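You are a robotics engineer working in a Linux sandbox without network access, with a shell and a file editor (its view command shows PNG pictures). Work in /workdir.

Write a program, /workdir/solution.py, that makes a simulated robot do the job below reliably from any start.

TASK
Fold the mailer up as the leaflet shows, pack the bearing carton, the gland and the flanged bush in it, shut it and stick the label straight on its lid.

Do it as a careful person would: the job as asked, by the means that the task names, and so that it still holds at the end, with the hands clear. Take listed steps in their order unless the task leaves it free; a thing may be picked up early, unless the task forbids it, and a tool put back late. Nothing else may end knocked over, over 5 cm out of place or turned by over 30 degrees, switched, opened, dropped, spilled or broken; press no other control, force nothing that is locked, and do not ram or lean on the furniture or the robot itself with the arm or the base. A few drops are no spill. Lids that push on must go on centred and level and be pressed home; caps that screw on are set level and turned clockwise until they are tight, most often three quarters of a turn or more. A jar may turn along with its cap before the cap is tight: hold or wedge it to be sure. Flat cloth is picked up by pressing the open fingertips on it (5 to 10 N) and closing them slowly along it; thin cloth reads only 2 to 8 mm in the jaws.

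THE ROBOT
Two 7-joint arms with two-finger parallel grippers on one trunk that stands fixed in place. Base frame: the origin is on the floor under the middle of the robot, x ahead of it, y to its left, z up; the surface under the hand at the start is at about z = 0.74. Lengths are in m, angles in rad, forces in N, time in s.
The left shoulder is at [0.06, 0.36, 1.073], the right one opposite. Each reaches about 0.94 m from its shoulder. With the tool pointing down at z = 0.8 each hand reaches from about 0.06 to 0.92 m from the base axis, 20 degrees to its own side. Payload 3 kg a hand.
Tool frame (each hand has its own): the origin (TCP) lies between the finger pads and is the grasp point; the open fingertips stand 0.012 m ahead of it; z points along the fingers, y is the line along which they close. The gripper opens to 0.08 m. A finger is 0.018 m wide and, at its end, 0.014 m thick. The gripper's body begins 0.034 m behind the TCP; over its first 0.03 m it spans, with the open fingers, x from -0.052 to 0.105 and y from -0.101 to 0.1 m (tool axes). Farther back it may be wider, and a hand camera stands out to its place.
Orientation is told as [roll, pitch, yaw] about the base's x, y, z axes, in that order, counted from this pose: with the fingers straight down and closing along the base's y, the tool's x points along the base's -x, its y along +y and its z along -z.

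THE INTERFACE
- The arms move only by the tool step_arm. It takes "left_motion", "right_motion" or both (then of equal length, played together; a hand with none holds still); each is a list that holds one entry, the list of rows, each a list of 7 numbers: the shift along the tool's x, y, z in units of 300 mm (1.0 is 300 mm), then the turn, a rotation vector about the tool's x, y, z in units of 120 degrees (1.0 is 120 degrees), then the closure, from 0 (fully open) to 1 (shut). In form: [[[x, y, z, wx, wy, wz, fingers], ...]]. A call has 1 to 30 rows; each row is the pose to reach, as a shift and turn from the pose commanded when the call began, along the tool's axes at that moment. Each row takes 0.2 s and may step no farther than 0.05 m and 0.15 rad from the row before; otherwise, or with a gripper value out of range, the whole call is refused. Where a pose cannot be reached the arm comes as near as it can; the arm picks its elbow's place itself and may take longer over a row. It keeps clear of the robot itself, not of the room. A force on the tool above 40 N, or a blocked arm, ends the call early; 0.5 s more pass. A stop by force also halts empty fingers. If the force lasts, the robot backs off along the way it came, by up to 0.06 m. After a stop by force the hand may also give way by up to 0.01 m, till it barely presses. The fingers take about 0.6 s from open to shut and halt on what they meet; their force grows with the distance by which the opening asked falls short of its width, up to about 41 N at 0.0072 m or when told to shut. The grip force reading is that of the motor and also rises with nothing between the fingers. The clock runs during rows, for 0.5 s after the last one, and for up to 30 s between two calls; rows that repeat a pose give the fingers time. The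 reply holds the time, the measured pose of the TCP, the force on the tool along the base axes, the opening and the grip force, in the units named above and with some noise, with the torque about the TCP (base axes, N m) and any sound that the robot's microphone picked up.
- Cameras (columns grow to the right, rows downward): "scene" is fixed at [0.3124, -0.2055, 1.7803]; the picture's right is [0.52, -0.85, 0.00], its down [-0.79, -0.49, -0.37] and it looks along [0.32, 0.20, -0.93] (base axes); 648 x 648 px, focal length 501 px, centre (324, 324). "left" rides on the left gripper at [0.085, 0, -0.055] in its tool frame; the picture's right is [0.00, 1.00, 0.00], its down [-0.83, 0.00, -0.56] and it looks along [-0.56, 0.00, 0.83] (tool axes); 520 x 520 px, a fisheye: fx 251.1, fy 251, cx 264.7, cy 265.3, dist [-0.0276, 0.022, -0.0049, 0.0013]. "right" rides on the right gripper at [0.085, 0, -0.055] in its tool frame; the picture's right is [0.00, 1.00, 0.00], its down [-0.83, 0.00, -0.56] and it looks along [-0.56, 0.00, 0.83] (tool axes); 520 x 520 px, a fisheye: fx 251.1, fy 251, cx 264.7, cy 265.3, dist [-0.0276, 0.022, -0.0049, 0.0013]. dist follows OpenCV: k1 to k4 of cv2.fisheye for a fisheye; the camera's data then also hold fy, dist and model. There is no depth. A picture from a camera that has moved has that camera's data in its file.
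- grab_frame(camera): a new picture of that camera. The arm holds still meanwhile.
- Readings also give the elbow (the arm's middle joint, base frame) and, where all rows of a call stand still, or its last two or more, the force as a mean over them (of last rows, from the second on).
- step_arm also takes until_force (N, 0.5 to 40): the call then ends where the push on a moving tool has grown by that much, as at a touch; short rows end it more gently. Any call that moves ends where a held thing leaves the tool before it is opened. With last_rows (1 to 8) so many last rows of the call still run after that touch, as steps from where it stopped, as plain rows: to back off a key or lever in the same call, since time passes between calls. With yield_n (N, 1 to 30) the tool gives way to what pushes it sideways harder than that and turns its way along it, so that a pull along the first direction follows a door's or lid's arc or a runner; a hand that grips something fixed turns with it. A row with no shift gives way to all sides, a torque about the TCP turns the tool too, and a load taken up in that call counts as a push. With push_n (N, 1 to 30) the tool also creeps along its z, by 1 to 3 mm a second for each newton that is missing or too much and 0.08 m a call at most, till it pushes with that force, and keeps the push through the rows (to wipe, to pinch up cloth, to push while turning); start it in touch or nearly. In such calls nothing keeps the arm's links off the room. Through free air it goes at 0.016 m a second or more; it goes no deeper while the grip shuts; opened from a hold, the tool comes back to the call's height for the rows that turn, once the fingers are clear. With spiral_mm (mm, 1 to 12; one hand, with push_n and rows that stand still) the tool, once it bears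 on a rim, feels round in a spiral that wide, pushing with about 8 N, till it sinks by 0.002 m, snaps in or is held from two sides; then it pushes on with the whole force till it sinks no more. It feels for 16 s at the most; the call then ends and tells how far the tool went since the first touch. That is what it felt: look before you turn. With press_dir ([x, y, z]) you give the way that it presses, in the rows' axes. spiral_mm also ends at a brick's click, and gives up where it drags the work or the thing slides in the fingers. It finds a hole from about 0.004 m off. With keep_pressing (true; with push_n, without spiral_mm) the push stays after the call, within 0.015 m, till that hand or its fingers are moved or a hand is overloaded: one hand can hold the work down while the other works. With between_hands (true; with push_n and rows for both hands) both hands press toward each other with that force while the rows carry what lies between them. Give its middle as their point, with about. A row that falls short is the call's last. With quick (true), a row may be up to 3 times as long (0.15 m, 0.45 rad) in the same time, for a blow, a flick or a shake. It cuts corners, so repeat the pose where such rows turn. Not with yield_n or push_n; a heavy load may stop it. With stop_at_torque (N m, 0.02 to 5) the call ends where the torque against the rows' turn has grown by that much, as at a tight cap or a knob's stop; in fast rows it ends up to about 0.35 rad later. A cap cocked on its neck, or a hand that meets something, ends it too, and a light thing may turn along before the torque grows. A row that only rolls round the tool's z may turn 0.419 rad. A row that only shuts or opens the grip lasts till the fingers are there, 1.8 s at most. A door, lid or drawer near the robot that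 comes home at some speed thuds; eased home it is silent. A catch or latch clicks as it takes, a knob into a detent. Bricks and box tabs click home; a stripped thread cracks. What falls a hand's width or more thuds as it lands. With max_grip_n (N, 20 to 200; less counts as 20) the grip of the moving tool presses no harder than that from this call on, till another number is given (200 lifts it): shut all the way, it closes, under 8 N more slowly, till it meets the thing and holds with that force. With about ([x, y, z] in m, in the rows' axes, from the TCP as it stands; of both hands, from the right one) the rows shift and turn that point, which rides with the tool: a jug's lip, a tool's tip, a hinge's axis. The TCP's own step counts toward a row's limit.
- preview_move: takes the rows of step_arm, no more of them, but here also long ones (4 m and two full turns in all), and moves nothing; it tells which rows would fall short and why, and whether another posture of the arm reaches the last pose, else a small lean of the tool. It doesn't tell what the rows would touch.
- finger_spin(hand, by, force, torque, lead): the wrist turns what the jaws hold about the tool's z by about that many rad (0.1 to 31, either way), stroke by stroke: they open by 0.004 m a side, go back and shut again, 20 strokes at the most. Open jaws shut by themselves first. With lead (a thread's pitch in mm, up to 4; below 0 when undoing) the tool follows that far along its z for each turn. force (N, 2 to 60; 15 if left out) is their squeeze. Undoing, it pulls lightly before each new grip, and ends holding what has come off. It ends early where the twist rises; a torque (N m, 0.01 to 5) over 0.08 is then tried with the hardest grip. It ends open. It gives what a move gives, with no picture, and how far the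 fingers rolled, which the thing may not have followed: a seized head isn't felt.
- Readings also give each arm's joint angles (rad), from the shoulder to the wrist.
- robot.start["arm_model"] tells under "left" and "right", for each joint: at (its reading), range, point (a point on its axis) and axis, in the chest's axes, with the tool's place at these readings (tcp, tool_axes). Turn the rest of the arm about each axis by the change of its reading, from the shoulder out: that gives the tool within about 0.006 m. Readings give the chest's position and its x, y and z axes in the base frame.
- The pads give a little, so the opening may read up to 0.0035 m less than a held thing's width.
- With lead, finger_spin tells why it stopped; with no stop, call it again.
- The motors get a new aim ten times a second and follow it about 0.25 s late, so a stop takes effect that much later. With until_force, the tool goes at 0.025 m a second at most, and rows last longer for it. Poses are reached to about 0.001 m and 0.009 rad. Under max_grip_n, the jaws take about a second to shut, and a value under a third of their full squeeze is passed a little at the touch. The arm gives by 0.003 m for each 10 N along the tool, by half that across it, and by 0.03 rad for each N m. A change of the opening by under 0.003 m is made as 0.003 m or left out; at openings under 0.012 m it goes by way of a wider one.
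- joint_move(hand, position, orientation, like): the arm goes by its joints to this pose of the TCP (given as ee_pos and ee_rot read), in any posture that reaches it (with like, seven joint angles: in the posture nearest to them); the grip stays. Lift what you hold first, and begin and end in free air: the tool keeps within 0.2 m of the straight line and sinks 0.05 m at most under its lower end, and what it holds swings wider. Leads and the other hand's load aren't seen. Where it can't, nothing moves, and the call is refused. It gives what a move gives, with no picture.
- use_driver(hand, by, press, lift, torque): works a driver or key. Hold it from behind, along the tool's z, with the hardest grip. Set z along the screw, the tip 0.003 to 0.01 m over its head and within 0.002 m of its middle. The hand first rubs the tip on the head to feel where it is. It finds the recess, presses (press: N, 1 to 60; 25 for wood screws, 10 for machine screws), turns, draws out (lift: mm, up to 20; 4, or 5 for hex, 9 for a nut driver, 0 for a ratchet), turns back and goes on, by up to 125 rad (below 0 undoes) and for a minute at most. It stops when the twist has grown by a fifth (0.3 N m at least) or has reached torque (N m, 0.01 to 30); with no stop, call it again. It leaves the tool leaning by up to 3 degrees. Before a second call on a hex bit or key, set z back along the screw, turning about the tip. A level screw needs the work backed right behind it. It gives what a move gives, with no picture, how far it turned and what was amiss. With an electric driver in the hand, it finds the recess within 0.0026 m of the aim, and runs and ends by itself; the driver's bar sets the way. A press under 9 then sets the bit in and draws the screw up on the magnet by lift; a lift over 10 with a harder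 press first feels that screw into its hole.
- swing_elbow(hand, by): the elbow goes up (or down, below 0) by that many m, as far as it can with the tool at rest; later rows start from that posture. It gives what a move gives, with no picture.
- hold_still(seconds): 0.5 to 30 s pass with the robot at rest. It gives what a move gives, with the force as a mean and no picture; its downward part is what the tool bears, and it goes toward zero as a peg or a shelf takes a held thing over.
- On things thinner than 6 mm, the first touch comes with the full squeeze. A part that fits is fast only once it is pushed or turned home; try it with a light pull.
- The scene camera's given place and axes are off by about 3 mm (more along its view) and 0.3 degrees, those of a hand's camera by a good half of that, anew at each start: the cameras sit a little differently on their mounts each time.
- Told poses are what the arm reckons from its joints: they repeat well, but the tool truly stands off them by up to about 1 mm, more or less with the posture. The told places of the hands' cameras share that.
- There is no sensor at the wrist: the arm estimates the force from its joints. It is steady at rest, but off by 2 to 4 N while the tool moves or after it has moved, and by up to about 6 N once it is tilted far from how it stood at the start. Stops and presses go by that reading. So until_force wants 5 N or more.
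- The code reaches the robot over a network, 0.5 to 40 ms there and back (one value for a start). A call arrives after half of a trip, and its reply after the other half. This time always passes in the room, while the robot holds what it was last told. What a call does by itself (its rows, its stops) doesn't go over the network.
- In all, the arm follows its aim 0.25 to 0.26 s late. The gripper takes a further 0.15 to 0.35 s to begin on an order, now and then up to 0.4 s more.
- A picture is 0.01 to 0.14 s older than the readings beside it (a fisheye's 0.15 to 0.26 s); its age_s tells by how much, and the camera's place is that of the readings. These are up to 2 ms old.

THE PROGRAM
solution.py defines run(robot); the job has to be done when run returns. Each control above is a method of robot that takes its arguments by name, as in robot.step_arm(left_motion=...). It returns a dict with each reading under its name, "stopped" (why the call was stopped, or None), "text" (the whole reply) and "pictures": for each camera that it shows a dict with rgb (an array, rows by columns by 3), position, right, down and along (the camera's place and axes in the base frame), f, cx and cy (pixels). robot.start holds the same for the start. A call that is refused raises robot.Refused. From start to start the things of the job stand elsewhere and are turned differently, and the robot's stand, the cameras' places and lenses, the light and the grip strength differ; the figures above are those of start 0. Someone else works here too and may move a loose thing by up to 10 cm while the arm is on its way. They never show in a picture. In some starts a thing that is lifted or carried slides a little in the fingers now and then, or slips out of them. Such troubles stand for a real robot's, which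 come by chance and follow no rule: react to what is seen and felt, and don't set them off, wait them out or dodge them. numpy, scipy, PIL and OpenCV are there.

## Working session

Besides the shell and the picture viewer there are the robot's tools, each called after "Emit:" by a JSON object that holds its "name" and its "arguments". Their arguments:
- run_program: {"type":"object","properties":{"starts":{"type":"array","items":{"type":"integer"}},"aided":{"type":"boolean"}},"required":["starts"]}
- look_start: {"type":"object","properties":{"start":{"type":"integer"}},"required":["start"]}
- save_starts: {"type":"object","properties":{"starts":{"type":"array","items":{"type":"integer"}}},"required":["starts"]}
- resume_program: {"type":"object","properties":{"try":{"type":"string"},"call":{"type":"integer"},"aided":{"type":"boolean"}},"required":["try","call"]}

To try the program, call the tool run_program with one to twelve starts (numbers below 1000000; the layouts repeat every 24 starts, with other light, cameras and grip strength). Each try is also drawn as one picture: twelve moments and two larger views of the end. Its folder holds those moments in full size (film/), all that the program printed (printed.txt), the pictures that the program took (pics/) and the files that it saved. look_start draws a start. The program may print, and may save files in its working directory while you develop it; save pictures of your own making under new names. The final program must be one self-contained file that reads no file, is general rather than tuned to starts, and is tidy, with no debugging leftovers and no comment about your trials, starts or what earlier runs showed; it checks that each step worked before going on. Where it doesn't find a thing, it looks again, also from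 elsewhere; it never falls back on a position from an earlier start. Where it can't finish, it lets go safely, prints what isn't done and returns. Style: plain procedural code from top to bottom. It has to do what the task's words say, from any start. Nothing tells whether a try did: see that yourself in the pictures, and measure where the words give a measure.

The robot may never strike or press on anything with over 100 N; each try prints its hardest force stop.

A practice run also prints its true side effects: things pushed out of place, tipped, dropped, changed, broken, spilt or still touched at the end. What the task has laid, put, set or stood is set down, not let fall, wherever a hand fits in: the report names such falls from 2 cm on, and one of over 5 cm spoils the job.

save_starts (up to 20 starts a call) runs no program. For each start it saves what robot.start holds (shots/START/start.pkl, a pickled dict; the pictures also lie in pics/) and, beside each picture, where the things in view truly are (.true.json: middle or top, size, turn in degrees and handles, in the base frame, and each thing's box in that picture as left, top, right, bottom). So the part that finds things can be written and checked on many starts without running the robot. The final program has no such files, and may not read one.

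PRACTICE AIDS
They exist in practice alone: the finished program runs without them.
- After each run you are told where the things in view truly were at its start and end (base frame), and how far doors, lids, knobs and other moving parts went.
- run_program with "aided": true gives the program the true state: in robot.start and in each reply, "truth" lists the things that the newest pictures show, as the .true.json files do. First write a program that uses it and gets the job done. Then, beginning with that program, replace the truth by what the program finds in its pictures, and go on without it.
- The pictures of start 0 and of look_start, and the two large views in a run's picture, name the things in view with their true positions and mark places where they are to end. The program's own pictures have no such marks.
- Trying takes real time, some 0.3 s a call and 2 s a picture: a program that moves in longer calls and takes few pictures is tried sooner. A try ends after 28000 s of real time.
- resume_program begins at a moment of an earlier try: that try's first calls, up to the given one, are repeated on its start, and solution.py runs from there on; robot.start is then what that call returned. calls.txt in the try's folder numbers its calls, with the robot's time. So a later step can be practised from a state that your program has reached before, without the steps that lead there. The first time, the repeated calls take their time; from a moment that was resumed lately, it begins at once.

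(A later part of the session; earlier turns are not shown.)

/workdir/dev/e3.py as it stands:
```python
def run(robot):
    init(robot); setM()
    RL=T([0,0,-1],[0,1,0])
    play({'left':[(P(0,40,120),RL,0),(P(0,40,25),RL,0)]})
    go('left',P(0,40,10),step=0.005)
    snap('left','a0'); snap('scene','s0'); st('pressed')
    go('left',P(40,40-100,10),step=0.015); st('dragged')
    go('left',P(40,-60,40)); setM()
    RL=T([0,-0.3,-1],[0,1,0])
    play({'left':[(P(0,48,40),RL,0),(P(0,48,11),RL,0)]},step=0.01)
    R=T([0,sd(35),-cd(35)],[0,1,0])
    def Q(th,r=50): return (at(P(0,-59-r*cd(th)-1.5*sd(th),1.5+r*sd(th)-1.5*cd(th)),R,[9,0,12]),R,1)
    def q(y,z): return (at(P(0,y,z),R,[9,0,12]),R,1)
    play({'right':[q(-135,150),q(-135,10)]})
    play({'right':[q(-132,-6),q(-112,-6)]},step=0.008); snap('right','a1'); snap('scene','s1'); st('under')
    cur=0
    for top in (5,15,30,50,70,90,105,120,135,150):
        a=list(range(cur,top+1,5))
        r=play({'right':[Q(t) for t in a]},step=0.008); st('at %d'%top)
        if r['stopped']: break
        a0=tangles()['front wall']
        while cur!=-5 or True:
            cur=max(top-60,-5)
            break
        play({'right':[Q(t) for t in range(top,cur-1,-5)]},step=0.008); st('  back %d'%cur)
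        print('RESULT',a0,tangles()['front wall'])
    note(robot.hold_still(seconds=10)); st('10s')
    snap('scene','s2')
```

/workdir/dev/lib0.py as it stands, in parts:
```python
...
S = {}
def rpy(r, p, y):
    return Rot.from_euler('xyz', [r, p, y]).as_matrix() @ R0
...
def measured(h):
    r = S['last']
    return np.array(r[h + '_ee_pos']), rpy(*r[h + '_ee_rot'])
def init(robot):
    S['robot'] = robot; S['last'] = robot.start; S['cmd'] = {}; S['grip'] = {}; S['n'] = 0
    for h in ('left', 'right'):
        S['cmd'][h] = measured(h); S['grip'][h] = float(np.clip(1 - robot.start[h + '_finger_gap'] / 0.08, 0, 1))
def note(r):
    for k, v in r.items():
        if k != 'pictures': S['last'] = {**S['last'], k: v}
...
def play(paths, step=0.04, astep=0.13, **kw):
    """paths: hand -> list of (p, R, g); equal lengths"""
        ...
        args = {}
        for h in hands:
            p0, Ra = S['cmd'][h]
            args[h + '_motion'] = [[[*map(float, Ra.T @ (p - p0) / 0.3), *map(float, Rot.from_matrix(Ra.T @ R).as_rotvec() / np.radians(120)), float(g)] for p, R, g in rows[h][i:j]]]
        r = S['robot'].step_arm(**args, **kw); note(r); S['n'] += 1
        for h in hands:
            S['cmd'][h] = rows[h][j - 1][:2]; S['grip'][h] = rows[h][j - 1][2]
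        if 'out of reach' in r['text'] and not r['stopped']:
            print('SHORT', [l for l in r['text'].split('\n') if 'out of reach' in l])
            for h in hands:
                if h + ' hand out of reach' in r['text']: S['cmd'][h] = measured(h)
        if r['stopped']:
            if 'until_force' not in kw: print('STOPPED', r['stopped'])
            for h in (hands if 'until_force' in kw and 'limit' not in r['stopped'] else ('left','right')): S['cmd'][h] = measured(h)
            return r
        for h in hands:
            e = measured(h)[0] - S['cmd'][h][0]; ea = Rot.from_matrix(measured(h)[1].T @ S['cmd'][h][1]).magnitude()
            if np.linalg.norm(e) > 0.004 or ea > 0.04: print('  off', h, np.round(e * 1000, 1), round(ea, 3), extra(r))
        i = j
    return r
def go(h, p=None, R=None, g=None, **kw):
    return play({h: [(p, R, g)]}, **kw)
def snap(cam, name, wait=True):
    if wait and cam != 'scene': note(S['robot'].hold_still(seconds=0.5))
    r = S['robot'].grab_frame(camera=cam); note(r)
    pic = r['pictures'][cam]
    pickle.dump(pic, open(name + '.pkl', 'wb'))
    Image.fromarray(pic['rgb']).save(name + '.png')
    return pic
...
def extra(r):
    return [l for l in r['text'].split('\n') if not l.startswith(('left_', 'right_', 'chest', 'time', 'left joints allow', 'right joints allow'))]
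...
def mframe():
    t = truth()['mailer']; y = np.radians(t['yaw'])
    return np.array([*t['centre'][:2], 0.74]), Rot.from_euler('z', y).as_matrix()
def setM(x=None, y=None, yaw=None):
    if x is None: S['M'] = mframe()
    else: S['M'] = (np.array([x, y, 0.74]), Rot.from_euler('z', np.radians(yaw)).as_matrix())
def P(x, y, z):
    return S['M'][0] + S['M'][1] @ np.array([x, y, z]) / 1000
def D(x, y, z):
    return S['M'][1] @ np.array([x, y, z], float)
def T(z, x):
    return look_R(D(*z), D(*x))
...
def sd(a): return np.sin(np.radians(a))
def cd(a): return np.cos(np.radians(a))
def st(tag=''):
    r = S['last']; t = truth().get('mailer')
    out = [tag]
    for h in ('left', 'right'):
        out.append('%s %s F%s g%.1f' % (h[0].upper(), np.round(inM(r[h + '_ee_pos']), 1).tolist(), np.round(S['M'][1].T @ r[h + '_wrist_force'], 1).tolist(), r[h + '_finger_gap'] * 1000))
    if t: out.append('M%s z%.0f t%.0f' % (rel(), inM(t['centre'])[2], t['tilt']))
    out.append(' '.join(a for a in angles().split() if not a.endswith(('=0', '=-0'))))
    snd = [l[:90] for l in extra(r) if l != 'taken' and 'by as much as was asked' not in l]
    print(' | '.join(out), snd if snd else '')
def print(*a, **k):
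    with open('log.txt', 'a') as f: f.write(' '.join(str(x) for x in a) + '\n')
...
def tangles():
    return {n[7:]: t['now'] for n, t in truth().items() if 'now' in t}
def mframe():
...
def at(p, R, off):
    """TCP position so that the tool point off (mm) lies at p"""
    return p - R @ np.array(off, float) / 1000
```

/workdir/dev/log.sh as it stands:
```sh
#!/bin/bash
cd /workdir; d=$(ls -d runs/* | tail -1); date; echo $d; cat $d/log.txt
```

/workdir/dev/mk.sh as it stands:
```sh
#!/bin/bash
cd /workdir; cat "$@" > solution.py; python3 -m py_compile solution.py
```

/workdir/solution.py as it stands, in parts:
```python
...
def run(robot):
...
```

```bash
cd /workdir; python3 - <<'E'
import pickle, numpy as np
for s in (4,0):
    st=pickle.load(open(f'shots/{s}/start.pkl','rb'))
    for h in ('left','right'):
        m=st['arm_model'][h]
        print(h,m if s==4 else '')
    print(st['chest position'],st['chest axes'])
print(st.keys())
for s in range(24):
    st=pickle.load(open(f'shots/{s}/start.pkl','rb'))
    print(s,st['chest position'],np.round(st['chest axes'][0],3),st['arm_model']['left']['joints'][0]['point'] if 'joints' in st['arm_model']['left'] else '')
E
```

```text
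left {'at': [0.18937, 0.20141, 0.08221, 2.04587, -0.02025, 0.89553, 0.27995], 'range': [[-2.86234, 2.86234], [-1.72788, 1.72788], [-2.86234, 2.86234], [0.10472, 3.03687], [-2.86234, 2.86234], [-0.57596, 3.12414], [-3.64774, 2.07694]], 'point': [[0.06, 0.36, 0.0], [0.06, 0.36, 0.0], [0.1221, 0.3481, 0.3096], [0.1999, 0.3263, 0.2932], [0.5377, 0.2298, 0.1173], [0.5377, 0.2298, 0.1173], [0.6221, 0.2052, 0.0103]], 'axis': [[0.0, 0.0, -1.0], [0.1883, 0.9821, 0.0], [-0.1965, 0.0377, -0.9798], [0.2667, 0.9636, -0.0164], [-0.7492, 0.218, 0.6254], [0.2789, 0.9603, -0.0007], [0.0006, 0.0006, 1.0]], 'slides': [False, False, False, False, False, False, False], 'tcp': [0.622, 0.2051, -0.0897], 'tool_axes': [[-1.0, 0.0027, 0.0006], [0.0027, 1.0, -0.0006], [-0.0006, -0.0006, -1.0]]}
right {'at': [0.09669, -0.2995, 0.11519, 2.54085, 0.04433, 0.89937, 0.18064], 'range': [[-2.86234, 2.86234], [-1.72788, 1.72788], [-2.86234, 2.86234], [0.10472, 3.03687], [-2.86234, 2.86234], [-0.57596, 3.12414], [-3.64774, 2.07694]], 'point': [[0.06, -0.36, 0.0], [0.06, -0.36, 0.0], [-0.0328, -0.369, 0.3019], [0.0443, -0.352, 0.3261], [0.3898, -0.2855, 0.1515], [0.3898, -0.2855, 0.1515], [0.4763, -0.2698, 0.0445]], 'axis': [[0.0, 0.0, 1.0], [-0.0966, 0.9953, 0.0], [-0.2936, -0.0285, 0.9555], [-0.2053, 0.9781, -0.0339], [0.7699, 0.14, -0.6226], [-0.1783, 0.984, 0.0008], [-0.0007, 0.0007, -1.0]], 'slides': [False, False, False, False, False, False, False], 'tcp': [0.4762, -0.2697, -0.0555], 'tool_axes': [[-1.0, 0.0015, 0.0007], [0.0015, 1.0, 0.0007], [-0.0007, 0.0007, -1.0]]}
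[0.0001, 0.0001, 1.0731] [[1.0, -0.0002, 0.0], [0.0002, 1.0, 0.0], [0.0, 0.0, 1.0]]
left 
right 
[0.0001, 0.0001, 1.0729] [[1.0, -0.0002, 0.0], [0.0002, 1.0, 0.0], [0.0, 0.0, 1.0]]
dict_keys(['stopped', 'text', 'time', 'left_ee_pos', 'left_ee_rot', 'left_wrist_force', 'left_wrist_torque', 'left_finger_gap', 'left_finger_force', 'left_joint angles', 'left_elbow', 'right_ee_pos', 'right_ee_rot', 'right_wrist_force', 'right_wrist_torque', 'right_finger_gap', 'right_finger_force', 'right_joint angles', 'right_elbow', 'chest position', 'chest axes', 'pictures', 'arm_model'])
0 [0.0001, 0.0001, 1.0729] [ 1. -0.  0.] 
1 [0.0001, -0.0, 1.073] [ 1. -0.  0.] 
2 [0.0001, 0.0, 1.073] [1. 0. 0.] 
3 [-0.0, -0.0001, 1.0729] [1. 0. 0.] 
4 [0.0001, 0.0001, 1.0731] [ 1. -0.  0.] 
5 [-0.0001, -0.0001, 1.0732] [ 1. -0.  0.] 
6 [0.0, -0.0001, 1.0729] [ 1. -0.  0.] 
7 [0.0001, -0.0002, 1.073] [ 1. -0.  0.] 
8 [0.0002, 0.0, 1.0729] [ 1. -0.  0.] 
9 [0.0, 0.0001, 1.0731] [ 1. -0.  0.] 
10 [0.0001, -0.0, 1.0728] [ 1. -0.  0.] 
11 [0.0001, 0.0, 1.073] [1. 0. 0.] 
12 [-0.0001, 0.0001, 1.073] [ 1. -0.  0.] 
13 [-0.0001, 0.0002, 1.0731] [ 1. -0.  0.] 
14 [-0.0001, 0.0002, 1.0729] [ 1. -0.  0.] 
15 [0.0001, -0.0, 1.073] [ 1. -0.  0.] 
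16 [-0.0001, 0.0, 1.0729] [ 1. -0.  0.] 
17 [-0.0001, -0.0, 1.0728] [1. 0. 0.] 
18 [0.0002, 0.0001, 1.073] [ 1. -0.  0.] 
19 [-0.0, 0.0001, 1.0731] [ 1. -0.  0.] 
20 [0.0001, 0.0001, 1.073] [ 1. -0.  0.] 
21 [0.0, -0.0001, 1.0729] [ 1. -0.  0.] 
22 [0.0001, 0.0001, 1.073] [1. 0. 0.] 
23 [-0.0, -0.0001, 1.073] [1. 0. 0.] 
```

```bash
cd /workdir; python3 - <<'E'
s=open('dev/lib0.py').read()
s=s.replace("if h + ' hand out of reach' in r['text']: S['cmd'][h] = measured(h)\n","if h + ' hand out of reach' in r['text']: S['cmd'][h] = measured(h)\n            return r\n")
open('dev/lib0.py','w').write(s)
s=open('dev/e3.py').read()
s=s.replace("play({'left':[(P(0,40,120),RL,0)","play({'left':[(P(-100,40,200),T([0,0,-1],[-1,0,0]),0),(P(0,40,120),RL,0)")
s=s.replace("play({'right':[q(-135,150)","play({'right':[(P(120,-100,250),T([0,0,-1],[1,0,0]),1),q(-135,150)")
open('dev/e3.py','w').write(s)
E
dev/mk.sh dev/lib0.py dev/e3.py
```

```text
(no output)
```

Emit:
{"name": "run_program", "arguments": {"starts": [4], "aided": true}}

```text
start 4: the program ran to its end; ended at 26 s after 18 calls; force stops 4, the hardest at 56 N; side effects: sp box is still touched; picture: runs/018_start4/film.png
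truly, at the start (base frame, m): mailer middle [0.451, -0.084, 0.741], turned -91.0 degrees; bearing carton middle [0.571, 0.138, 0.748], turned 106.0 degrees; mailer inside top [0.455, -0.084, 0.743], turned -91.0 degrees; gland middle [0.397, 0.25, 0.748], turned 152.0 degrees; flanged bush middle [0.311, 0.153, 0.749], turned 173.0 degrees; label middle [0.534, -0.365, 0.815], turned -95.0 degrees; mailer right inner wall middle [0.447, -0.286, 0.741], turned to 0.0 degrees (shut 90.0, open 0.0); mailer right wall top middle [0.447, -0.25, 0.741], turned to 0.0 degrees (shut 90.0, open 0.0); label feeder middle [0.576, -0.369, 0.777], turned -95.0 degrees; mailer right outer wall middle [0.448, -0.215, 0.741], turned to -0.0 degrees (shut 90.0, open 0.0); mailer right back ear middle [0.539, -0.207, 0.741], turned to 0.0 degrees (shut 90.0, open 0.0); mailer left lid wing middle [0.636, 0.023, 0.741], turned to 0.0 degrees (shut 90.0, open 0.0); mailer left back ear middle [0.544, 0.036, 0.741], turned to 0.0 degrees (shut 90.0, open 0.0); mailer left inner wall middle [0.456, 0.118, 0.741], turned to 0.0 degrees (shut 90.0, open 0.0); mailer right front ear middle [0.358, -0.203, 0.741], turned to -0.0 degrees (shut 90.0, open 0.0); mailer left wall top middle [0.455, 0.083, 0.741], turned to 0.0 degrees (shut 90.0, open 0.0)
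truly, at the end (base frame, m): mailer middle [0.395, -0.107, 0.741], turned -91.0 degrees; bearing carton middle [0.571, 0.138, 0.748], turned 106.0 degrees; mailer inside top [0.399, -0.107, 0.743], turned -91.0 degrees; gland middle [0.397, 0.25, 0.748], turned 152.0 degrees; flanged bush middle [0.311, 0.153, 0.749], turned 173.0 degrees; label middle [0.534, -0.365, 0.815], turned -95.0 degrees; mailer back wall middle [0.486, -0.108, 0.741], turned to -0.0 degrees (shut 90.0, open 0.0); mailer front wall middle [0.304, -0.105, 0.742], turned to 0.0 degrees (shut 90.0, open 0.0); mailer right back ear middle [0.483, -0.229, 0.742], turned to 0.0 degrees (shut 90.0, open 0.0); mailer left back ear middle [0.486, 0.013, 0.742], turned to 0.1 degrees (shut 90.0, open 0.0); mailer left front ear middle [0.306, 0.016, 0.742], turned to 0.1 degrees (shut 90.0, open 0.0); mailer lid middle [0.576, -0.109, 0.741], turned to 0.0 degrees (shut 90.0, open 0.0); mailer right front ear middle [0.303, -0.227, 0.742], turned to 0.0 degrees (shut 90.0, open 0.0); mailer right outer wall middle [0.393, -0.238, 0.742], turned to 0.0 degrees (shut 90.0, open 0.0); mailer left outer wall middle [0.396, 0.024, 0.742], turned to 0.0 degrees (shut 90.0, open 0.0); mailer right wall top middle [0.393, -0.273, 0.742], turned to -0.0 degrees (shut 90.0, open 0.0)
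truly, parts that move: mailer right inner wall turns from 90 (shut) to 0 (open) degrees: 0 at the start, 0 to 0 on the way, 0 at the end; mailer right wall top turns from 90 (shut) to 0 (open) degrees: 0 at the start, 0 to 0 on the way, -0 at the end; mailer right outer wall turns from 90 (shut) to 0 (open) degrees: -0 at the start, -0 to -0 on the way, 0 at the end; mailer right back ear turns from 90 (shut) to 0 (open) degrees: 0 at the start, 0 to 0 on the way, 0 at the end; mailer left lid wing turns from 90 (shut) to 0 (open) degrees: 0 at the start, 0 to 0 on the way, 0 at the end; mailer left back ear turns from 90 (shut) to 0 (open) degrees: 0 at the start, 0 to 0.1 on the way, 0.1 at the end; mailer left inner wall turns from 90 (shut) to 0 (open) degrees: 0 at the start, 0 to 0 on the way, 0 at the end; mailer right front ear turns from 90 (shut) to 0 (open) degrees: -0 at the start, -0 to -0 on the way, 0 at the end
```

```bash
cd /workdir; dev/log.sh | grep -v '  off' | cut -c1-260
```

```text
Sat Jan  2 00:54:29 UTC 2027
runs/018_start4
pressed | L [0.2, 40.1, 14.8] F[-3.0, -4.1, 14.1] g80.0 | R [185.3, 28.9, 277.6] F[1.4, 1.7, -1.6] g80.0 | M[0.2, 0.2, -0.0] z1 t0 |  
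STOPPED stopped in row 8 (left hand): the force on the tool passed its limit at 40 N (the readings are from after the stop); the commanded pose is now the measured one
dragged | L [34.0, -42.9, 15.0] F[-1.0, -2.7, 1.6] g80.0 | R [185.5, 29.0, 277.5] F[0.9, 1.4, -0.3] g80.0 | M[23.0, -57.2, 0.5] z1 t0 |  ['stops so far: 1, the hardest at 40 N', 'stopped in row 8 (left hand): the force on the tool passed its limit at 40 N (the
STOPPED stopped in row 3 (right hand): the force on the tool passed its limit at 40 N (the readings are from after the stop); the commanded pose is now the measured one
under | L [1.6, 49.4, 17.1] F[-2.1, -0.0, 2.2] g80.0 | R [-0.2, -149.0, 10.9] F[1.3, 1.0, -1.5] g0.0 | M[0.6, 0.9, -0.0] z1 t0 |  
STOPPED stopped in row 4 (right hand): the force on the tool passed its limit at 56 N (the readings are from after the stop); the commanded pose is now the measured one
at 5 | L [0.7, 49.8, 17.0] F[-2.1, -2.6, 4.4] g80.0 | R [-1.5, -147.6, 12.5] F[-0.9, -0.2, 2.6] g0.0 | M[1.0, 1.4, 0.1] z1 t0 |  ['stops so far: 3, the hardest at 56 N', 'stopped in row 4 (right hand): the force on the tool passed its limit at 56 N (the readin
10s | L [1.1, 50.0, 17.0] F[-1.4, -1.9, 2.2] g80.0 | R [-0.8, -147.5, 12.1] F[-0.0, 1.4, 0.0] g0.0 | M[1.0, 1.4, 0.1] z1 t0 |  ['stops so far: 4, the hardest at 56 N', 'stopped (right hand): the force on the tool passed its limit at 48 N (the readings are fro'
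```

View /workdir/runs/018_start4/film.png

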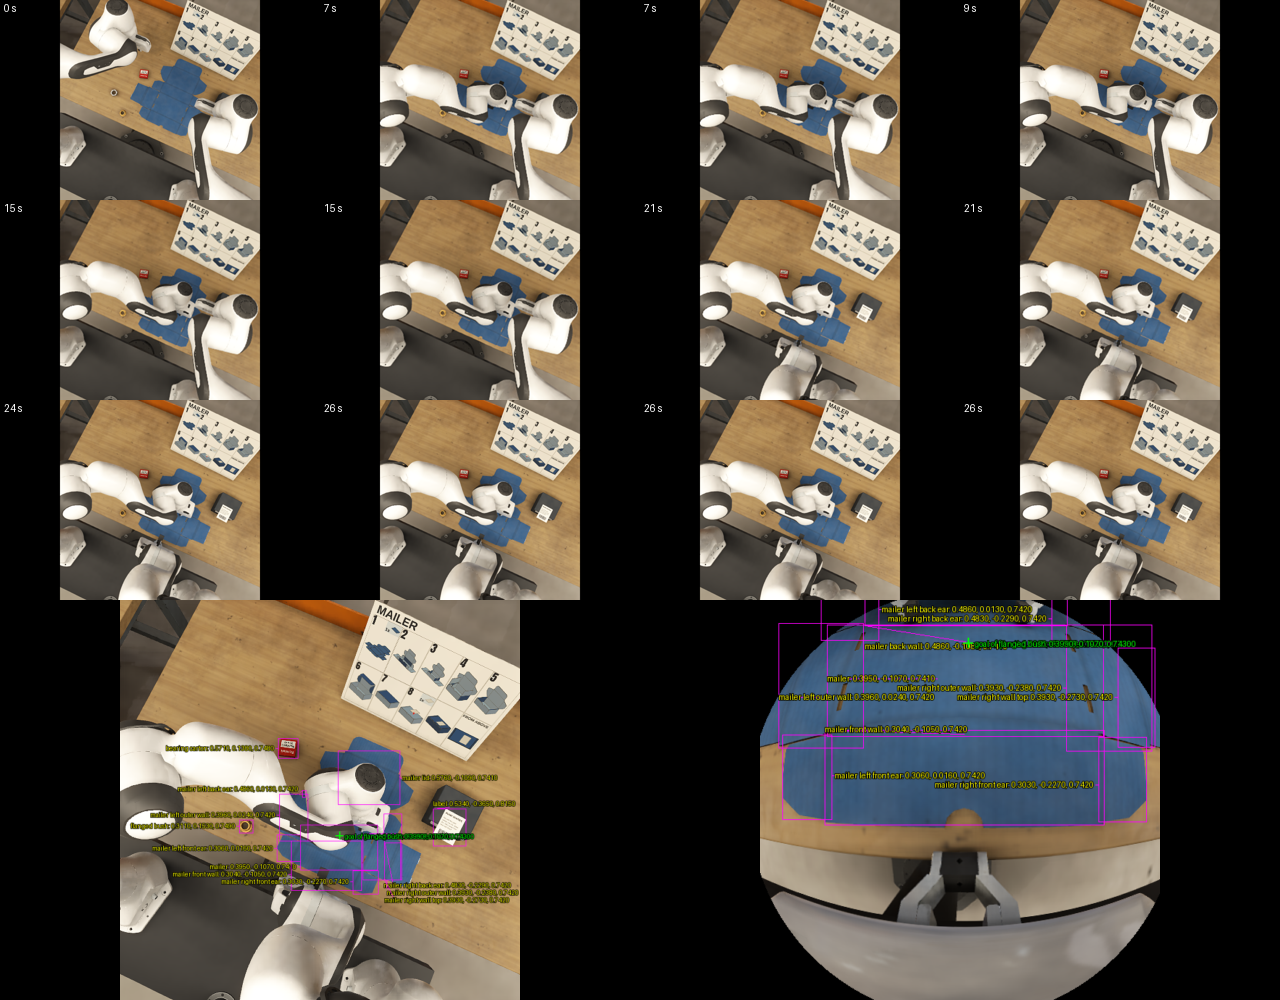

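```bash
cd /workdir; cat runs/018_start4/calls.txt | cut -c1-400 | head -12; cat runs/018_start4/printed.txt | head
```

```text
1 3.8 s step_arm
2 6.9 s step_arm
3 8.0 s step_arm
4 9.0 s hold_still
5 9.0 s grab_frame
6 9.2 s grab_frame
7 11.5 s step_arm
8 12.2 s step_arm
9 14.6 s step_arm
10 18.2 s step_arm
11 21.5 s step_arm
12 22.4 s step_arm
```

```bash
cd /workdir; python3 - <<'E'
s=open('dev/e3.py').read()
old=s[s.index("    go('left',P(0,40,10),step=0.005)"):s.index("    RL=T([0,-0.3,-1]")]
new='''    go('right',P(250,-100,300))
    go('left',P(0,40,15),step=0.005)
    snap('left','a0'); st('pressed')
    for k in range(3):
        c=mframe()[0]; d=np.array([0.351,-0.125,0.74])-c
        if np.linalg.norm(d)<0.003: break
        go('left',measured('left')[0]+d,step=0.008,push_n=7); st('dragged'); S['cmd']['left']=(measured('left')[0],RL)
    go('left',measured('left')[0]+[0,0,0.03]); setM()
'''
s=s.replace(old,new)
open('dev/e3.py','w').write(s)
E
dev/mk.sh dev/lib0.py dev/e3.py
```

```text
(no output)
```

Emit:
{"name": "run_program", "arguments": {"starts": [4], "aided": true}}

```text
start 4: the program ran to its end; ended at 54 s after 39 calls; force stops 1, the hardest at 40 N; side effects: sp box is still touched; picture: runs/019_start4/film.png
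truly, at the start (base frame, m): mailer middle [0.451, -0.084, 0.741], turned -91.0 degrees; bearing carton middle [0.571, 0.138, 0.748], turned 106.0 degrees; mailer inside top [0.455, -0.084, 0.743], turned -91.0 degrees; gland middle [0.397, 0.25, 0.748], turned 152.0 degrees; flanged bush middle [0.311, 0.153, 0.749], turned 173.0 degrees; label middle [0.534, -0.365, 0.815], turned -95.0 degrees; mailer right inner wall middle [0.447, -0.286, 0.741], turned to 0.0 degrees (shut 90.0, open 0.0); mailer right wall top middle [0.447, -0.25, 0.741], turned to 0.0 degrees (shut 90.0, open 0.0); label feeder middle [0.576, -0.369, 0.777], turned -95.0 degrees; mailer right outer wall middle [0.448, -0.215, 0.741], turned to -0.0 degrees (shut 90.0, open 0.0); mailer right back ear middle [0.539, -0.207, 0.741], turned to 0.0 degrees (shut 90.0, open 0.0); mailer left lid wing middle [0.636, 0.023, 0.741], turned to 0.0 degrees (shut 90.0, open 0.0); mailer left back ear middle [0.544, 0.036, 0.741], turned to 0.0 degrees (shut 90.0, open 0.0); mailer left inner wall middle [0.456, 0.118, 0.741], turned to 0.0 degrees (shut 90.0, open 0.0); mailer right front ear middle [0.358, -0.203, 0.741], turned to -0.0 degrees (shut 90.0, open 0.0); mailer left wall top middle [0.455, 0.083, 0.741], turned to 0.0 degrees (shut 90.0, open 0.0)
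truly, at the end (base frame, m): mailer middle [0.37, -0.117, 0.741], turned -91.0 degrees; bearing carton middle [0.571, 0.138, 0.748], turned 106.0 degrees; mailer inside top [0.374, -0.118, 0.743], turned -91.0 degrees; gland middle [0.397, 0.25, 0.748], turned 152.0 degrees; flanged bush middle [0.311, 0.153, 0.749], turned 173.0 degrees; label middle [0.534, -0.365, 0.815], turned -95.0 degrees; mailer back wall middle [0.462, -0.12, 0.741], turned to 0.0 degrees (shut 90.0, open 0.0); mailer right back ear middle [0.457, -0.241, 0.742], turned to 0.0 degrees (shut 90.0, open 0.0); mailer left back ear middle [0.463, 0.002, 0.742], turned to 0.0 degrees (shut 90.0, open 0.0); mailer lid middle [0.552, -0.122, 0.741], turned to -0.0 degrees (shut 90.0, open 0.0); mailer front wall middle [0.279, -0.115, 0.742], turned to 0.0 degrees (shut 90.0, open 0.0); mailer right outer wall middle [0.367, -0.248, 0.742], turned to 0.0 degrees (shut 90.0, open 0.0); mailer left outer wall middle [0.373, 0.014, 0.742], turned to 0.0 degrees (shut 90.0, open 0.0); mailer right wall top middle [0.366, -0.284, 0.742], turned to 0.0 degrees (shut 90.0, open 0.0); mailer left wall top middle [0.374, 0.049, 0.742], turned to 0.0 degrees (shut 90.0, open 0.0); mailer right lid wing middle [0.549, -0.233, 0.742], turned to 0.0 degrees (shut 90.0, open 0.0)
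truly, parts that move: mailer right inner wall turns from 90 (shut) to 0 (open) degrees: 0 at the start, 0 to 0 on the way, 0 at the end; mailer right wall top turns from 90 (shut) to 0 (open) degrees: 0 at the start, 0 to 0 on the way, 0 at the end; mailer right outer wall turns from 90 (shut) to 0 (open) degrees: -0 at the start, -0 to -0 on the way, 0 at the end; mailer right back ear turns from 90 (shut) to 0 (open) degrees: 0 at the start, 0 to 0 on the way, 0 at the end; mailer left lid wing turns from 90 (shut) to 0 (open) degrees: 0 at the start, 0 to 0 on the way, 0 at the end; mailer left back ear turns from 90 (shut) to 0 (open) degrees: 0 at the start, 0 to 0 on the way, 0 at the end; mailer left inner wall turns from 90 (shut) to 0 (open) degrees: 0 at the start, 0 to 0 on the way, 0 at the end; mailer right front ear turns from 90 (shut) to 0 (open) degrees: -0 at the start, -0 to -0 on the way, 0 at the end
```

```bash
cd /workdir; dev/log.sh | grep -v '  off' | cut -c1-200
```

```text
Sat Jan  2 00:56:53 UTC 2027
runs/019_start4
pressed | L [-0.4, 40.0, 15.2] F[0.4, 0.1, 1.4] g80.0 | R [249.8, -99.2, 300.5] F[-0.7, 2.4, -0.7] g80.0 | M[-0.1, 0.1, -0.1] z1 t0 |  
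STOPPED stopped in row 11 (left hand): the force on the tool passed its limit at 40 N (the readings are from after the stop); the commanded pose is now the measured one
dragged | L [27.8, -22.6, 15.2] F[-2.2, -0.5, 1.6] g80.0 | R [249.9, -99.3, 300.4] F[-0.9, 2.4, -1.1] g80.0 | M[12.9, -29.8, -0.1] z2 t0 |  ['stops so far: 1, the hardest at 40 N', 'stopped in row 11 
dragged | L [57.7, -90.7, 14.8] F[-3.3, 4.4, 10.0] g80.0 | R [249.8, -99.3, 300.5] F[-0.9, 2.4, -1.2] g80.0 | M[27.8, -65.1, -0.1] z1 t0 |  ['stops so far: 1, the hardest at 40 N']
dragged | L [73.7, -125.0, 15.1] F[-3.8, 3.2, 8.6] g80.0 | R [249.8, -99.3, 300.5] F[-0.7, 2.4, -1.0] g80.0 | M[34.4, -81.0, -0.2] z2 t0 |  ['stops so far: 1, the hardest at 40 N']
SHORT ["right hand out of reach, approached as far as the arm can: row 2 (row 2: the arm would meet the robot's body; short by 0.015 m and 0.157 rad)"]
SHORT ["right hand out of reach, approached as far as the arm can: row 1 (row 1: the arm would meet the robot's body; short by 0.008 m and 0.035 rad)"]
under | L [0.6, 48.7, 16.8] F[-4.6, -4.0, 17.7] g79.8 | R [84.6, -115.7, 221.9] F[1.8, 2.7, 0.8] g0.0 | M[0.9, 0.9, 0.0] z1 t0 |  
SHORT ["right hand out of reach, approached as far as the arm can: row 1 (row 1: the arm would meet the robot's body; short by 0.008 m and 0.035 rad)"]
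at 5 | L [0.6, 48.7, 16.8] F[-4.6, -3.8, 17.9] g79.8 | R [84.6, -115.7, 221.9] F[1.9, 2.7, 0.8] g0.0 | M[0.9, 0.9, 0.0] z1 t0 |  ['right hand out of reach, approached as far as the arm can: row 1 (row
SHORT ["right hand out of reach, approached as far as the arm can: row 1 (row 1: the arm would meet the robot's body; short by 0.008 m and 0.035 rad)"]
  back -5 | L [0.6, 48.7, 16.8] F[-4.7, -3.9, 17.7] g79.8 | R [84.6, -115.7, 221.9] F[1.6, 2.5, 0.9] g0.0 | M[0.9, 0.9, 0.0] z1 t0 |  ['right hand out of reach, approached as far as the arm can: row 1
RESULT 0.0 0.0
SHORT ["right hand out of reach, approached as far as the arm can: row 1 (row 1: the arm would meet the robot's body; short by 0.008 m and 0.035 rad)"]
at 15 | L [0.6, 48.7, 16.8] F[-4.4, -3.9, 17.8] g79.8 | R [84.6, -115.7, 221.9] F[1.7, 2.6, 1.0] g0.0 | M[0.9, 0.9, 0.0] z1 t0 |  ['right hand out of reach, approached as far as the arm can: row 1 (ro
SHORT ["right hand out of reach, approached as far as the arm can: row 1 (row 1: the arm would meet the robot's body; short by 0.008 m and 0.035 rad)"]
  back -5 | L [0.6, 48.7, 16.8] F[-4.5, -4.0, 17.8] g79.8 | R [84.6, -115.7, 221.9] F[1.8, 2.8, 1.0] g0.0 | M[0.9, 0.9, 0.0] z1 t0 |  ['right hand out of reach, approached as far as the arm can: row 1
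RESULT 0.0 0.0
SHORT ["right hand out of reach, approached as far as the arm can: row 1 (row 1: the arm would meet the robot's body; short by 0.008 m and 0.035 rad)"]
at 30 | L [0.6, 48.7, 16.8] F[-4.5, -3.9, 17.9] g79.8 | R [84.6, -115.7, 221.9] F[1.8, 2.7, 0.9] g0.0 | M[0.9, 0.9, 0.0] z1 t0 |  ['right hand out of reach, approached as far as the arm can: row 1 (ro
SHORT ["right hand out of reach, approached as far as the arm can: row 1 (row 1: the arm would meet the robot's body; short by 0.008 m and 0.035 rad)"]
  back -5 | L [0.6, 48.7, 16.8] F[-4.5, -4.0, 17.6] g79.8 | R [84.6, -115.7, 221.9] F[1.7, 2.8, 0.8] g0.0 | M[0.9, 0.9, 0.0] z1 t0 |  ['right hand out of reach, approached as far as the arm can: row 1
RESULT 0.0 0.0
SHORT ["right hand out of reach, approached as far as the arm can: row 1 (row 1: the arm would meet the robot's body; short by 0.008 m and 0.035 rad)"]
at 50 | L [0.6, 48.7, 16.8] F[-4.7, -3.8, 17.6] g79.8 | R [84.6, -115.7, 221.9] F[1.6, 2.8, 0.7] g0.0 | M[0.9, 0.9, 0.0] z1 t0 |  ['right hand out of reach, approached as far as the arm can: row 1 (ro
SHORT ["right hand out of reach, approached as far as the arm can: row 1 (row 1: the arm would meet the robot's body; short by 0.008 m and 0.052 rad)"]
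  back -5 | L [0.6, 48.7, 16.8] F[-4.5, -3.9, 17.8] g79.8 | R [84.6, -115.7, 221.9] F[1.5, 2.5, 0.8] g0.0 | M[0.9, 0.9, 0.0] z1 t0 |  ['right hand out of reach, approached as far as the arm can: row 1
RESULT 0.0 0.0
SHORT ["right hand out of reach, approached as far as the arm can: row 1 (row 1: the arm would meet the robot's body; short by 0.008 m and 0.035 rad)"]
at 70 | L [0.6, 48.7, 16.8] F[-4.5, -3.9, 17.8] g79.8 | R [84.6, -115.7, 221.9] F[1.9, 2.6, 1.0] g0.0 | M[0.9, 0.9, 0.0] z1 t0 |  ['right hand out of reach, approached as far as the arm can: row 1 (ro
SHORT ["right hand out of reach, approached as far as the arm can: row 1 (row 1: the arm would meet the robot's body; short by 0.008 m and 0.052 rad)"]
  back 10 | L [0.7, 48.7, 16.8] F[-4.4, -3.6, 17.6] g79.8 | R [84.6, -115.7, 221.9] F[1.6, 2.7, 1.0] g0.0 | M[0.9, 0.9, 0.0] z1 t0 |  ['right hand out of reach, approached as far as the arm can: row 1
RESULT 0.0 0.0
SHORT ["right hand out of reach, approached as far as the arm can: row 1 (row 1: the arm would meet the robot's body; short by 0.008 m and 0.035 rad)"]
at 90 | L [0.7, 48.8, 16.8] F[-4.6, -3.8, 17.5] g79.8 | R [84.6, -115.7, 221.9] F[1.7, 2.7, 0.9] g0.0 | M[0.9, 0.9, 0.0] z1 t0 |  ['right hand out of reach, approached as far as the arm can: row 1 (ro
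SHORT ["right hand out of reach, approached as far as the arm can: row 1 (row 1: the arm would meet the robot's body; short by 0.008 m and 0.052 rad)"]
  back 30 | L [0.7, 48.8, 16.8] F[-4.5, -3.7, 17.7] g79.8 | R [84.6, -115.7, 221.9] F[1.8, 2.8, 1.2] g0.0 | M[0.9, 0.9, 0.0] z1 t0 |  ['right hand out of reach, approached as far as the arm can: row 1
RESULT 0.0 0.0
SHORT ["right hand out of reach, approached as far as the arm can: row 1 (row 1: the arm would meet the robot's body; short by 0.008 m and 0.035 rad)"]
at 105 | L [0.7, 48.8, 16.8] F[-4.3, -3.8, 17.6] g79.8 | R [84.6, -115.7, 221.9] F[1.6, 2.7, 1.1] g0.0 | M[0.9, 0.9, 0.0] z1 t0 |  ['right hand out of reach, approached as far as the arm can: row 1 (r
SHORT ["right hand out of reach, approached as far as the arm can: row 1 (row 1: the arm would meet the robot's body; short by 0.008 m and 0.052 rad)"]
  back 45 | L [0.7, 48.8, 16.8] F[-4.2, -3.5, 17.4] g79.8 | R [84.6, -115.7, 221.9] F[1.9, 2.6, 1.1] g0.0 | M[0.9, 0.9, 0.0] z1 t0 |  ['right hand out of reach, approached as far as the arm can: row 1
RESULT 0.0 0.0
SHORT ["right hand out of reach, approached as far as the arm can: row 1 (row 1: the arm would meet the robot's body; short by 0.008 m and 0.052 rad)"]
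at 120 | L [0.7, 48.8, 16.8] F[-4.4, -3.6, 17.6] g79.8 | R [84.6, -115.7, 221.9] F[1.7, 2.8, 1.1] g0.0 | M[0.9, 0.9, 0.0] z1 t0 |  ['right hand out of reach, approached as far as the arm can: row 1 (r
SHORT ["right hand out of reach, approached as far as the arm can: row 1 (row 1: the arm would meet the robot's body; short by 0.008 m and 0.052 rad)"]
  back 60 | L [0.7, 48.8, 16.8] F[-4.4, -3.8, 17.7] g79.8 | R [84.6, -115.7, 221.9] F[1.7, 2.8, 0.8] g0.0 | M[0.9, 0.9, 0.0] z1 t0 |  ['right hand out of reach, approached as far as the arm can: row 1
RESULT 0.0 0.0
SHORT ["right hand out of reach, approached as far as the arm can: row 1 (row 1: the arm would meet the robot's body; short by 0.008 m and 0.052 rad)"]
at 135 | L [0.7, 48.8, 16.8] F[-4.2, -3.5, 17.6] g79.8 | R [84.6, -115.7, 221.9] F[1.8, 2.6, 0.8] g0.0 | M[0.9, 0.9, 0.0] z1 t0 |  ['right hand out of reach, approached as far as the arm can: row 1 (r
SHORT ["right hand out of reach, approached as far as the arm can: row 1 (row 1: the arm would meet the robot's body; short by 0.008 m and 0.035 rad)"]
  back 75 | L [0.7, 48.8, 16.8] F[-4.3, -3.5, 17.7] g79.8 | R [84.6, -115.7, 221.9] F[1.7, 2.9, 1.2] g0.0 | M[0.9, 0.9, 0.0] z1 t0 |  ['right hand out of reach, approached as far as the arm can: row 1
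RESULT 0.0 0.0
SHORT ["right hand out of reach, approached as far as the arm can: row 1 (row 1: the arm would meet the robot's body; short by 0.008 m and 0.052 rad)"]
at 150 | L [0.7, 48.8, 16.8] F[-4.5, -3.4, 17.7] g79.8 | R [84.6, -115.7, 221.9] F[1.8, 2.9, 1.0] g0.0 | M[0.9, 0.9, 0.0] z1 t0 |  ['right hand out of reach, approached as far as the arm can: row 1 (r
SHORT ["right hand out of reach, approached as far as the arm can: row 1 (row 1: the arm would meet the robot's body; short by 0.008 m and 0.035 rad)"]
  back 90 | L [0.7, 48.8, 16.8] F[-4.3, -3.6, 17.6] g79.8 | R [84.6, -115.7, 221.9] F[1.8, 2.9, 1.0] g0.0 | M[1.0, 0.9, 0.0] z1 t0 |  ['right hand out of reach, approached as far as the arm can: row 1
RESULT 0.0 0.0
10s | L [0.7, 48.9, 16.8] F[-4.2, -3.3, 17.5] g79.8 | R [84.6, -115.7, 221.9] F[1.6, 2.9, 0.9] g0.0 | M[1.0, 1.0, 0.0] z1 t0 |  ['stops so far: 1, the hardest at 40 N']
```

```bash
cd /workdir; cat runs/019_start4/calls.txt | head -14 | tr '\n' ';'; python3 - <<'E'
s=open('dev/lib0.py').read()
s=s.replace("            return r\n        if r['stopped']:","            raise Abort()\n        if r['stopped']:")
s=s.replace("def rpy(r, p, y):","class Abort(Exception): pass\ndef run(robot):\n    init(robot)\n    try: main(robot)\n    except Abort: print('ABORT'); snap('scene','abort')\ndef rpy(r, p, y):")
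s=s.replace("print('SHORT', [l for","print('SHORT', [l[:230] for")
s=s.replace("snd = [l[:90] for l in extra(r) if l != 'taken' and","snd = [l[:70] for l in extra(r) if l != 'taken' and not l.startswith('stop') and")
open('dev/lib0.py','w').write(s)
E
cat > dev/e3.py <<'E'
def main(robot):
    snap('left','a0'); snap('scene','s0'); setM(); st('start')
    RL=T([0.47,0,-1],[-1,0,0])
    play({'left':[(P(-40,40,80),RL,1),(P(-40,40,25),RL,1)]})
    go('left',P(-40,40,19),step=0.005)
    go('left',P(-40,40,19),push_n=15,keep_pressing=True); st('hold')
    XR=70
    def q(y,z,t=25):
        R=T([0,sd(t),-cd(t)],[1,0,0]); return (at(P(XR,y,z),R,[0,40*np.sign((R.T@D(0,-1,0))[1]),12]),R,0)
    def Q(th,r=52): return q(-59-r*cd(th)-1.5*sd(th),1.5+r*sd(th)-1.5*cd(th),25 if th<50 else max(0,75-th))
    play({'right':[q(-135,150),q(-135,10)]})
    play({'right':[q(-128,-7),q(-121,-7)]},step=0.008); snap('right','a1'); st('under')
    play({'right':[q(-120,0),q(-117,5)]},step=0.004); st('lift')
    cur=10
    for top in (15,30,50,70,90,105,120,135,150):
        r=play({'right':[Q(t) for t in range(cur,top+1,5)]},step=0.008); st('at %d'%top)
        if r['stopped']: break
        a0=tangles()['front wall']
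        cur=max(top-70,5)
        play({'right':[Q(t) for t in range(top,cur-1,-5)]},step=0.008)
        print('RESULT',a0,cur,tangles()['front wall'])
    note(robot.hold_still(seconds=10)); print(tangles()['front wall'])
    snap('scene','s2')
E
dev/mk.sh dev/lib0.py dev/e3.py
```

```text
1 3.8 s step_arm;2 6.9 s step_arm;3 8.9 s step_arm;4 9.8 s step_arm;5 10.9 s hold_still;6 10.9 s grab_frame;7 13.6 s step_arm;8 16.1 s step_arm;9 17.6 s step_arm;10 18.5 s step_arm;11 21.8 s step_arm;12 26.1 s step_arm;13 27.1 s step_arm;14 27.8 s step_arm;
```

Emit:
{"name": "resume_program", "arguments": {"try": "019_start4", "call": 10, "aided": true}}

```text
start 4: the program ran to its end; ended at 27 s after 8 calls; force stops 1, the hardest at 40 N; side effects: sp box is still touched; picture: runs/020_start4/film.png
truly, at the start (base frame, m): mailer middle [0.451, -0.084, 0.741], turned -91.0 degrees; bearing carton middle [0.571, 0.138, 0.748], turned 106.0 degrees; mailer inside top [0.455, -0.084, 0.743], turned -91.0 degrees; gland middle [0.397, 0.25, 0.748], turned 152.0 degrees; flanged bush middle [0.311, 0.153, 0.749], turned 173.0 degrees; label middle [0.534, -0.365, 0.815], turned -95.0 degrees; mailer right inner wall middle [0.447, -0.286, 0.741], turned to 0.0 degrees (shut 90.0, open 0.0); mailer right wall top middle [0.447, -0.25, 0.741], turned to 0.0 degrees (shut 90.0, open 0.0); label feeder middle [0.576, -0.369, 0.777], turned -95.0 degrees; mailer right outer wall middle [0.448, -0.215, 0.741], turned to -0.0 degrees (shut 90.0, open 0.0); mailer right back ear middle [0.539, -0.207, 0.741], turned to 0.0 degrees (shut 90.0, open 0.0); mailer left lid wing middle [0.636, 0.023, 0.741], turned to 0.0 degrees (shut 90.0, open 0.0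); mailer left back ear middle [0.544, 0.036, 0.741], turned to 0.0 degrees (shut 90.0, open 0.0); mailer left inner wall middle [0.456, 0.118, 0.741], turned to 0.0 degrees (shut 90.0, open 0.0); mailer right front ear middle [0.358, -0.203, 0.741], turned to -0.0 degrees (shut 90.0, open 0.0); mailer left wall top middle [0.455, 0.083, 0.741], turned to 0.0 degrees (shut 90.0, open 0.0)
truly, at the end (base frame, m): mailer middle [0.37, -0.118, 0.741], turned -91.0 degrees; bearing carton middle [0.571, 0.138, 0.748], turned 106.0 degrees; mailer inside top [0.374, -0.118, 0.743], turned -91.0 degrees; gland middle [0.397, 0.25, 0.748], turned 152.0 degrees; flanged bush middle [0.311, 0.153, 0.749], turned 173.0 degrees; label middle [0.534, -0.365, 0.815], turned -95.0 degrees; mailer back wall middle [0.461, -0.121, 0.741], turned to 0.0 degrees (shut 90.0, open 0.0); mailer left back ear middle [0.463, 0.001, 0.742], turned to 0.0 degrees (shut 90.0, open 0.0); mailer left outer wall middle [0.373, 0.013, 0.742], turned to 0.0 degrees (shut 90.0, open 0.0); mailer left wall top middle [0.374, 0.048, 0.742], turned to 0.0 degrees (shut 90.0, open 0.0); mailer front wall middle [0.279, -0.116, 0.742], turned to 0.0 degrees (shut 90.0, open 0.0); mailer lid middle [0.551, -0.123, 0.741], turned to -0.0 degrees (shut 90.0, open 0.0); mailer left front ear middle [0.283, 0.005, 0.742], turned to 0.0 degrees (shut 90.0, open 0.0); mailer left lid wing middle [0.555, -0.012, 0.742], turned to 0.0 degrees (shut 90.0, open 0.0); mailer right back ear middle [0.457, -0.242, 0.742], turned to 0.0 degrees (shut 90.0, open 0.0); mailer left inner wall middle [0.375, 0.084, 0.742], turned to 0.0 degrees (shut 90.0, open 0.0)
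truly, parts that move: mailer right inner wall turns from 90 (shut) to 0 (open) degrees: 0 at the start, 0 to 0 on the way, 0 at the end; mailer right wall top turns from 90 (shut) to 0 (open) degrees: 0 at the start, 0 to 0 on the way, 0 at the end; mailer right outer wall turns from 90 (shut) to 0 (open) degrees: -0 at the start, -0 to -0 on the way, 0 at the end; mailer right back ear turns from 90 (shut) to 0 (open) degrees: 0 at the start, 0 to 0 on the way, 0 at the end; mailer left lid wing turns from 90 (shut) to 0 (open) degrees: 0 at the start, 0 to 0 on the way, 0 at the end; mailer left back ear turns from 90 (shut) to 0 (open) degrees: 0 at the start, 0 to 0 on the way, 0 at the end; mailer left inner wall turns from 90 (shut) to 0 (open) degrees: 0 at the start, 0 to 0 on the way, 0 at the end; mailer right front ear turns from 90 (shut) to 0 (open) degrees: -0 at the start, -0 to -0 on the way, 0 at the end
```

```bash
cd /workdir; dev/log.sh | grep -v '  off' | cut -c1-200
```

```text
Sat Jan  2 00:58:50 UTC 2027
runs/020_start4
start | L [39.6, -43.4, 43.1] F[-0.8, 0.1, 0.3] g80.0 | R [215.4, -17.6, 300.7] F[-0.8, 2.2, -2.1] g80.0 | M[0.0, 0.0, -0.0] z2 t0 |  
hold | L [-39.4, 40.0, 17.5] F[-2.3, -2.0, 4.7] g0.0 | R [215.3, -17.6, 300.8] F[0.7, 1.4, -0.2] g80.0 | M[0.0, -0.1, 0.0] z1 t0 |  
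SHORT ["right hand out of reach, approached as far as the arm can: row 7 (row 7: the arm would meet the robot's body; short by 0.011 m and 0.087 rad)"]
ABORT
```

View /workdir/runs/020_start4/abort.png

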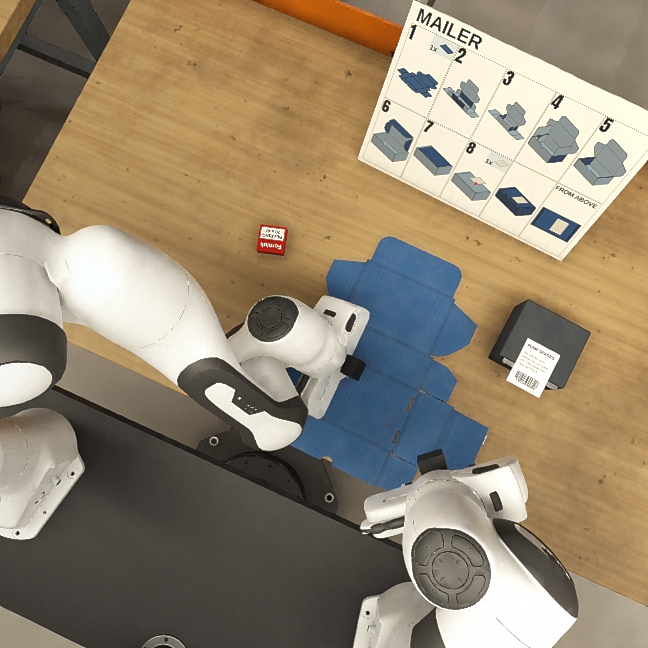

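```bash
cd /workdir; tail -5 runs/011_start4/calls.txt | tr '\n' ';'; sed -n '/^def run/,$p' runs/011_start4/solution.py
```

```text
49 65.9 s step_arm;50 67.0 s step_arm;51 69.6 s step_arm;52 71.5 s step_arm;53 72.4 s step_arm;def run(robot):
    init(robot); setM()
    RL=T([0,0,-1],[0,-1,0])
    def pose(face,y,z,t):
        if face=='side':
            R=T([0,sd(t),-cd(t)],[0,-1,0]); return (at(P(25,y,z+1.5),R,[-8.8,0,10.5]),R,1)
        t+=2.5
        R=T([0,sd(t),-cd(t)],[1,0,0]); return (at(P(25,y,z+2.0),R,[0,40*np.sign((R.T@D(0,-1,0))[1]),10.5]),R,0)
    play({'left':[(P(-150,170,160),RL,0),(P(0,170,120),RL,0),(P(0,170,25),RL,0)],'right':[(P(100,-90,160),RL,0),pose('side',-130,80,0),pose('side',-130,30,0)]})
    snap('right','a0'); snap('scene','s0')
    for face,z0,pre,adv,tilt,hold in (('side',-0.7,2,0.35,0,11),('side',-0.7,2,0.35,0,12.5),('side',-0.7,2,0.35,35,11),('side',-0.7,2,0.15,0,11),('pad',-0.7,2,0.35,0,11),('pad',-0.7,2,0.35,0,12.5),('pad',-0.7,2,0.35,35,11),('pad',-0.7,2,0.15,35,11)):
        setM(); print(face,z0,pre,adv,tilt,hold)
        play({'right':[pose(face,-130,30,0)]});
        play({'right':[pose(face,-129,8,0),pose(face,-128,z0,0),pose(face,-126,z0,0)],'left':[(P(0,170,18),RL,0),(P(0,170,hold),RL,0),(P(0,170,hold),RL,0)]},step=0.008)
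        play({'right':[pose(face,-123.5+pre,z0,0)]},step=0.002); st(' low')
        play({'right':[pose(face,-123.5+pre+adv*h,z0+h,tilt*max(0,h-6)/24) for h in np.arange(3,31,3)]},step=0.01); st(' lift')
        play({'right':[pose(face,-140,30,0)]}); go('left',P(0,170,20))
```

```bash
cd /workdir; cat > dev/e3.py <<'E'
def main(robot):
    snap('right','a0'); snap('scene','s0'); setM(); st('start')
    p,R=measured('right'); go('right',p+R[:,2]*0.018,step=0.005); st('under')
    p,R=measured('right'); go('right',p+D(0.04,0,0),step=0.005); st('aside')
    RL=T([0.47,0,-1],[-1,0,0])
    play({'left':[(P(0,170,60),None,1),(P(-50,45,60),RL,1),(P(-50,45,45),RL,1)]})
    go('left',P(-50,45,14),step=0.005); st('hold'); setM()
    XR=65
    def q(y,z,t=25):
        R=T([0,sd(t),-cd(t)],[1,0,0]); return (at(P(XR,y,z),R,[0,40*np.sign((R.T@D(0,-1,0))[1]),12]),R,0)
    def Q(th,r=52): return q(-59-r*cd(th)-1.5*sd(th),1.5+r*sd(th)-1.5*cd(th),25 if th<50 else max(0,75-th))
    cur=15
    for top in (20,30,50,70,90,105,120,135,150):
        r=play({'right':[Q(t) for t in range(cur,top+1,5)]},step=0.008); st('at %d'%top)
        if r['stopped']: break
        a0=tangles()['front wall']
        cur=max(top-70,10)
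        play({'right':[Q(t) for t in range(top,cur-1,-5)]},step=0.008)
        print('RESULT',a0,cur,tangles()['front wall'])
    note(robot.hold_still(seconds=10)); print(tangles()['front wall'])
    snap('scene','s2')
E
dev/mk.sh dev/lib0.py dev/e3.py
```

```text
(no output)
```

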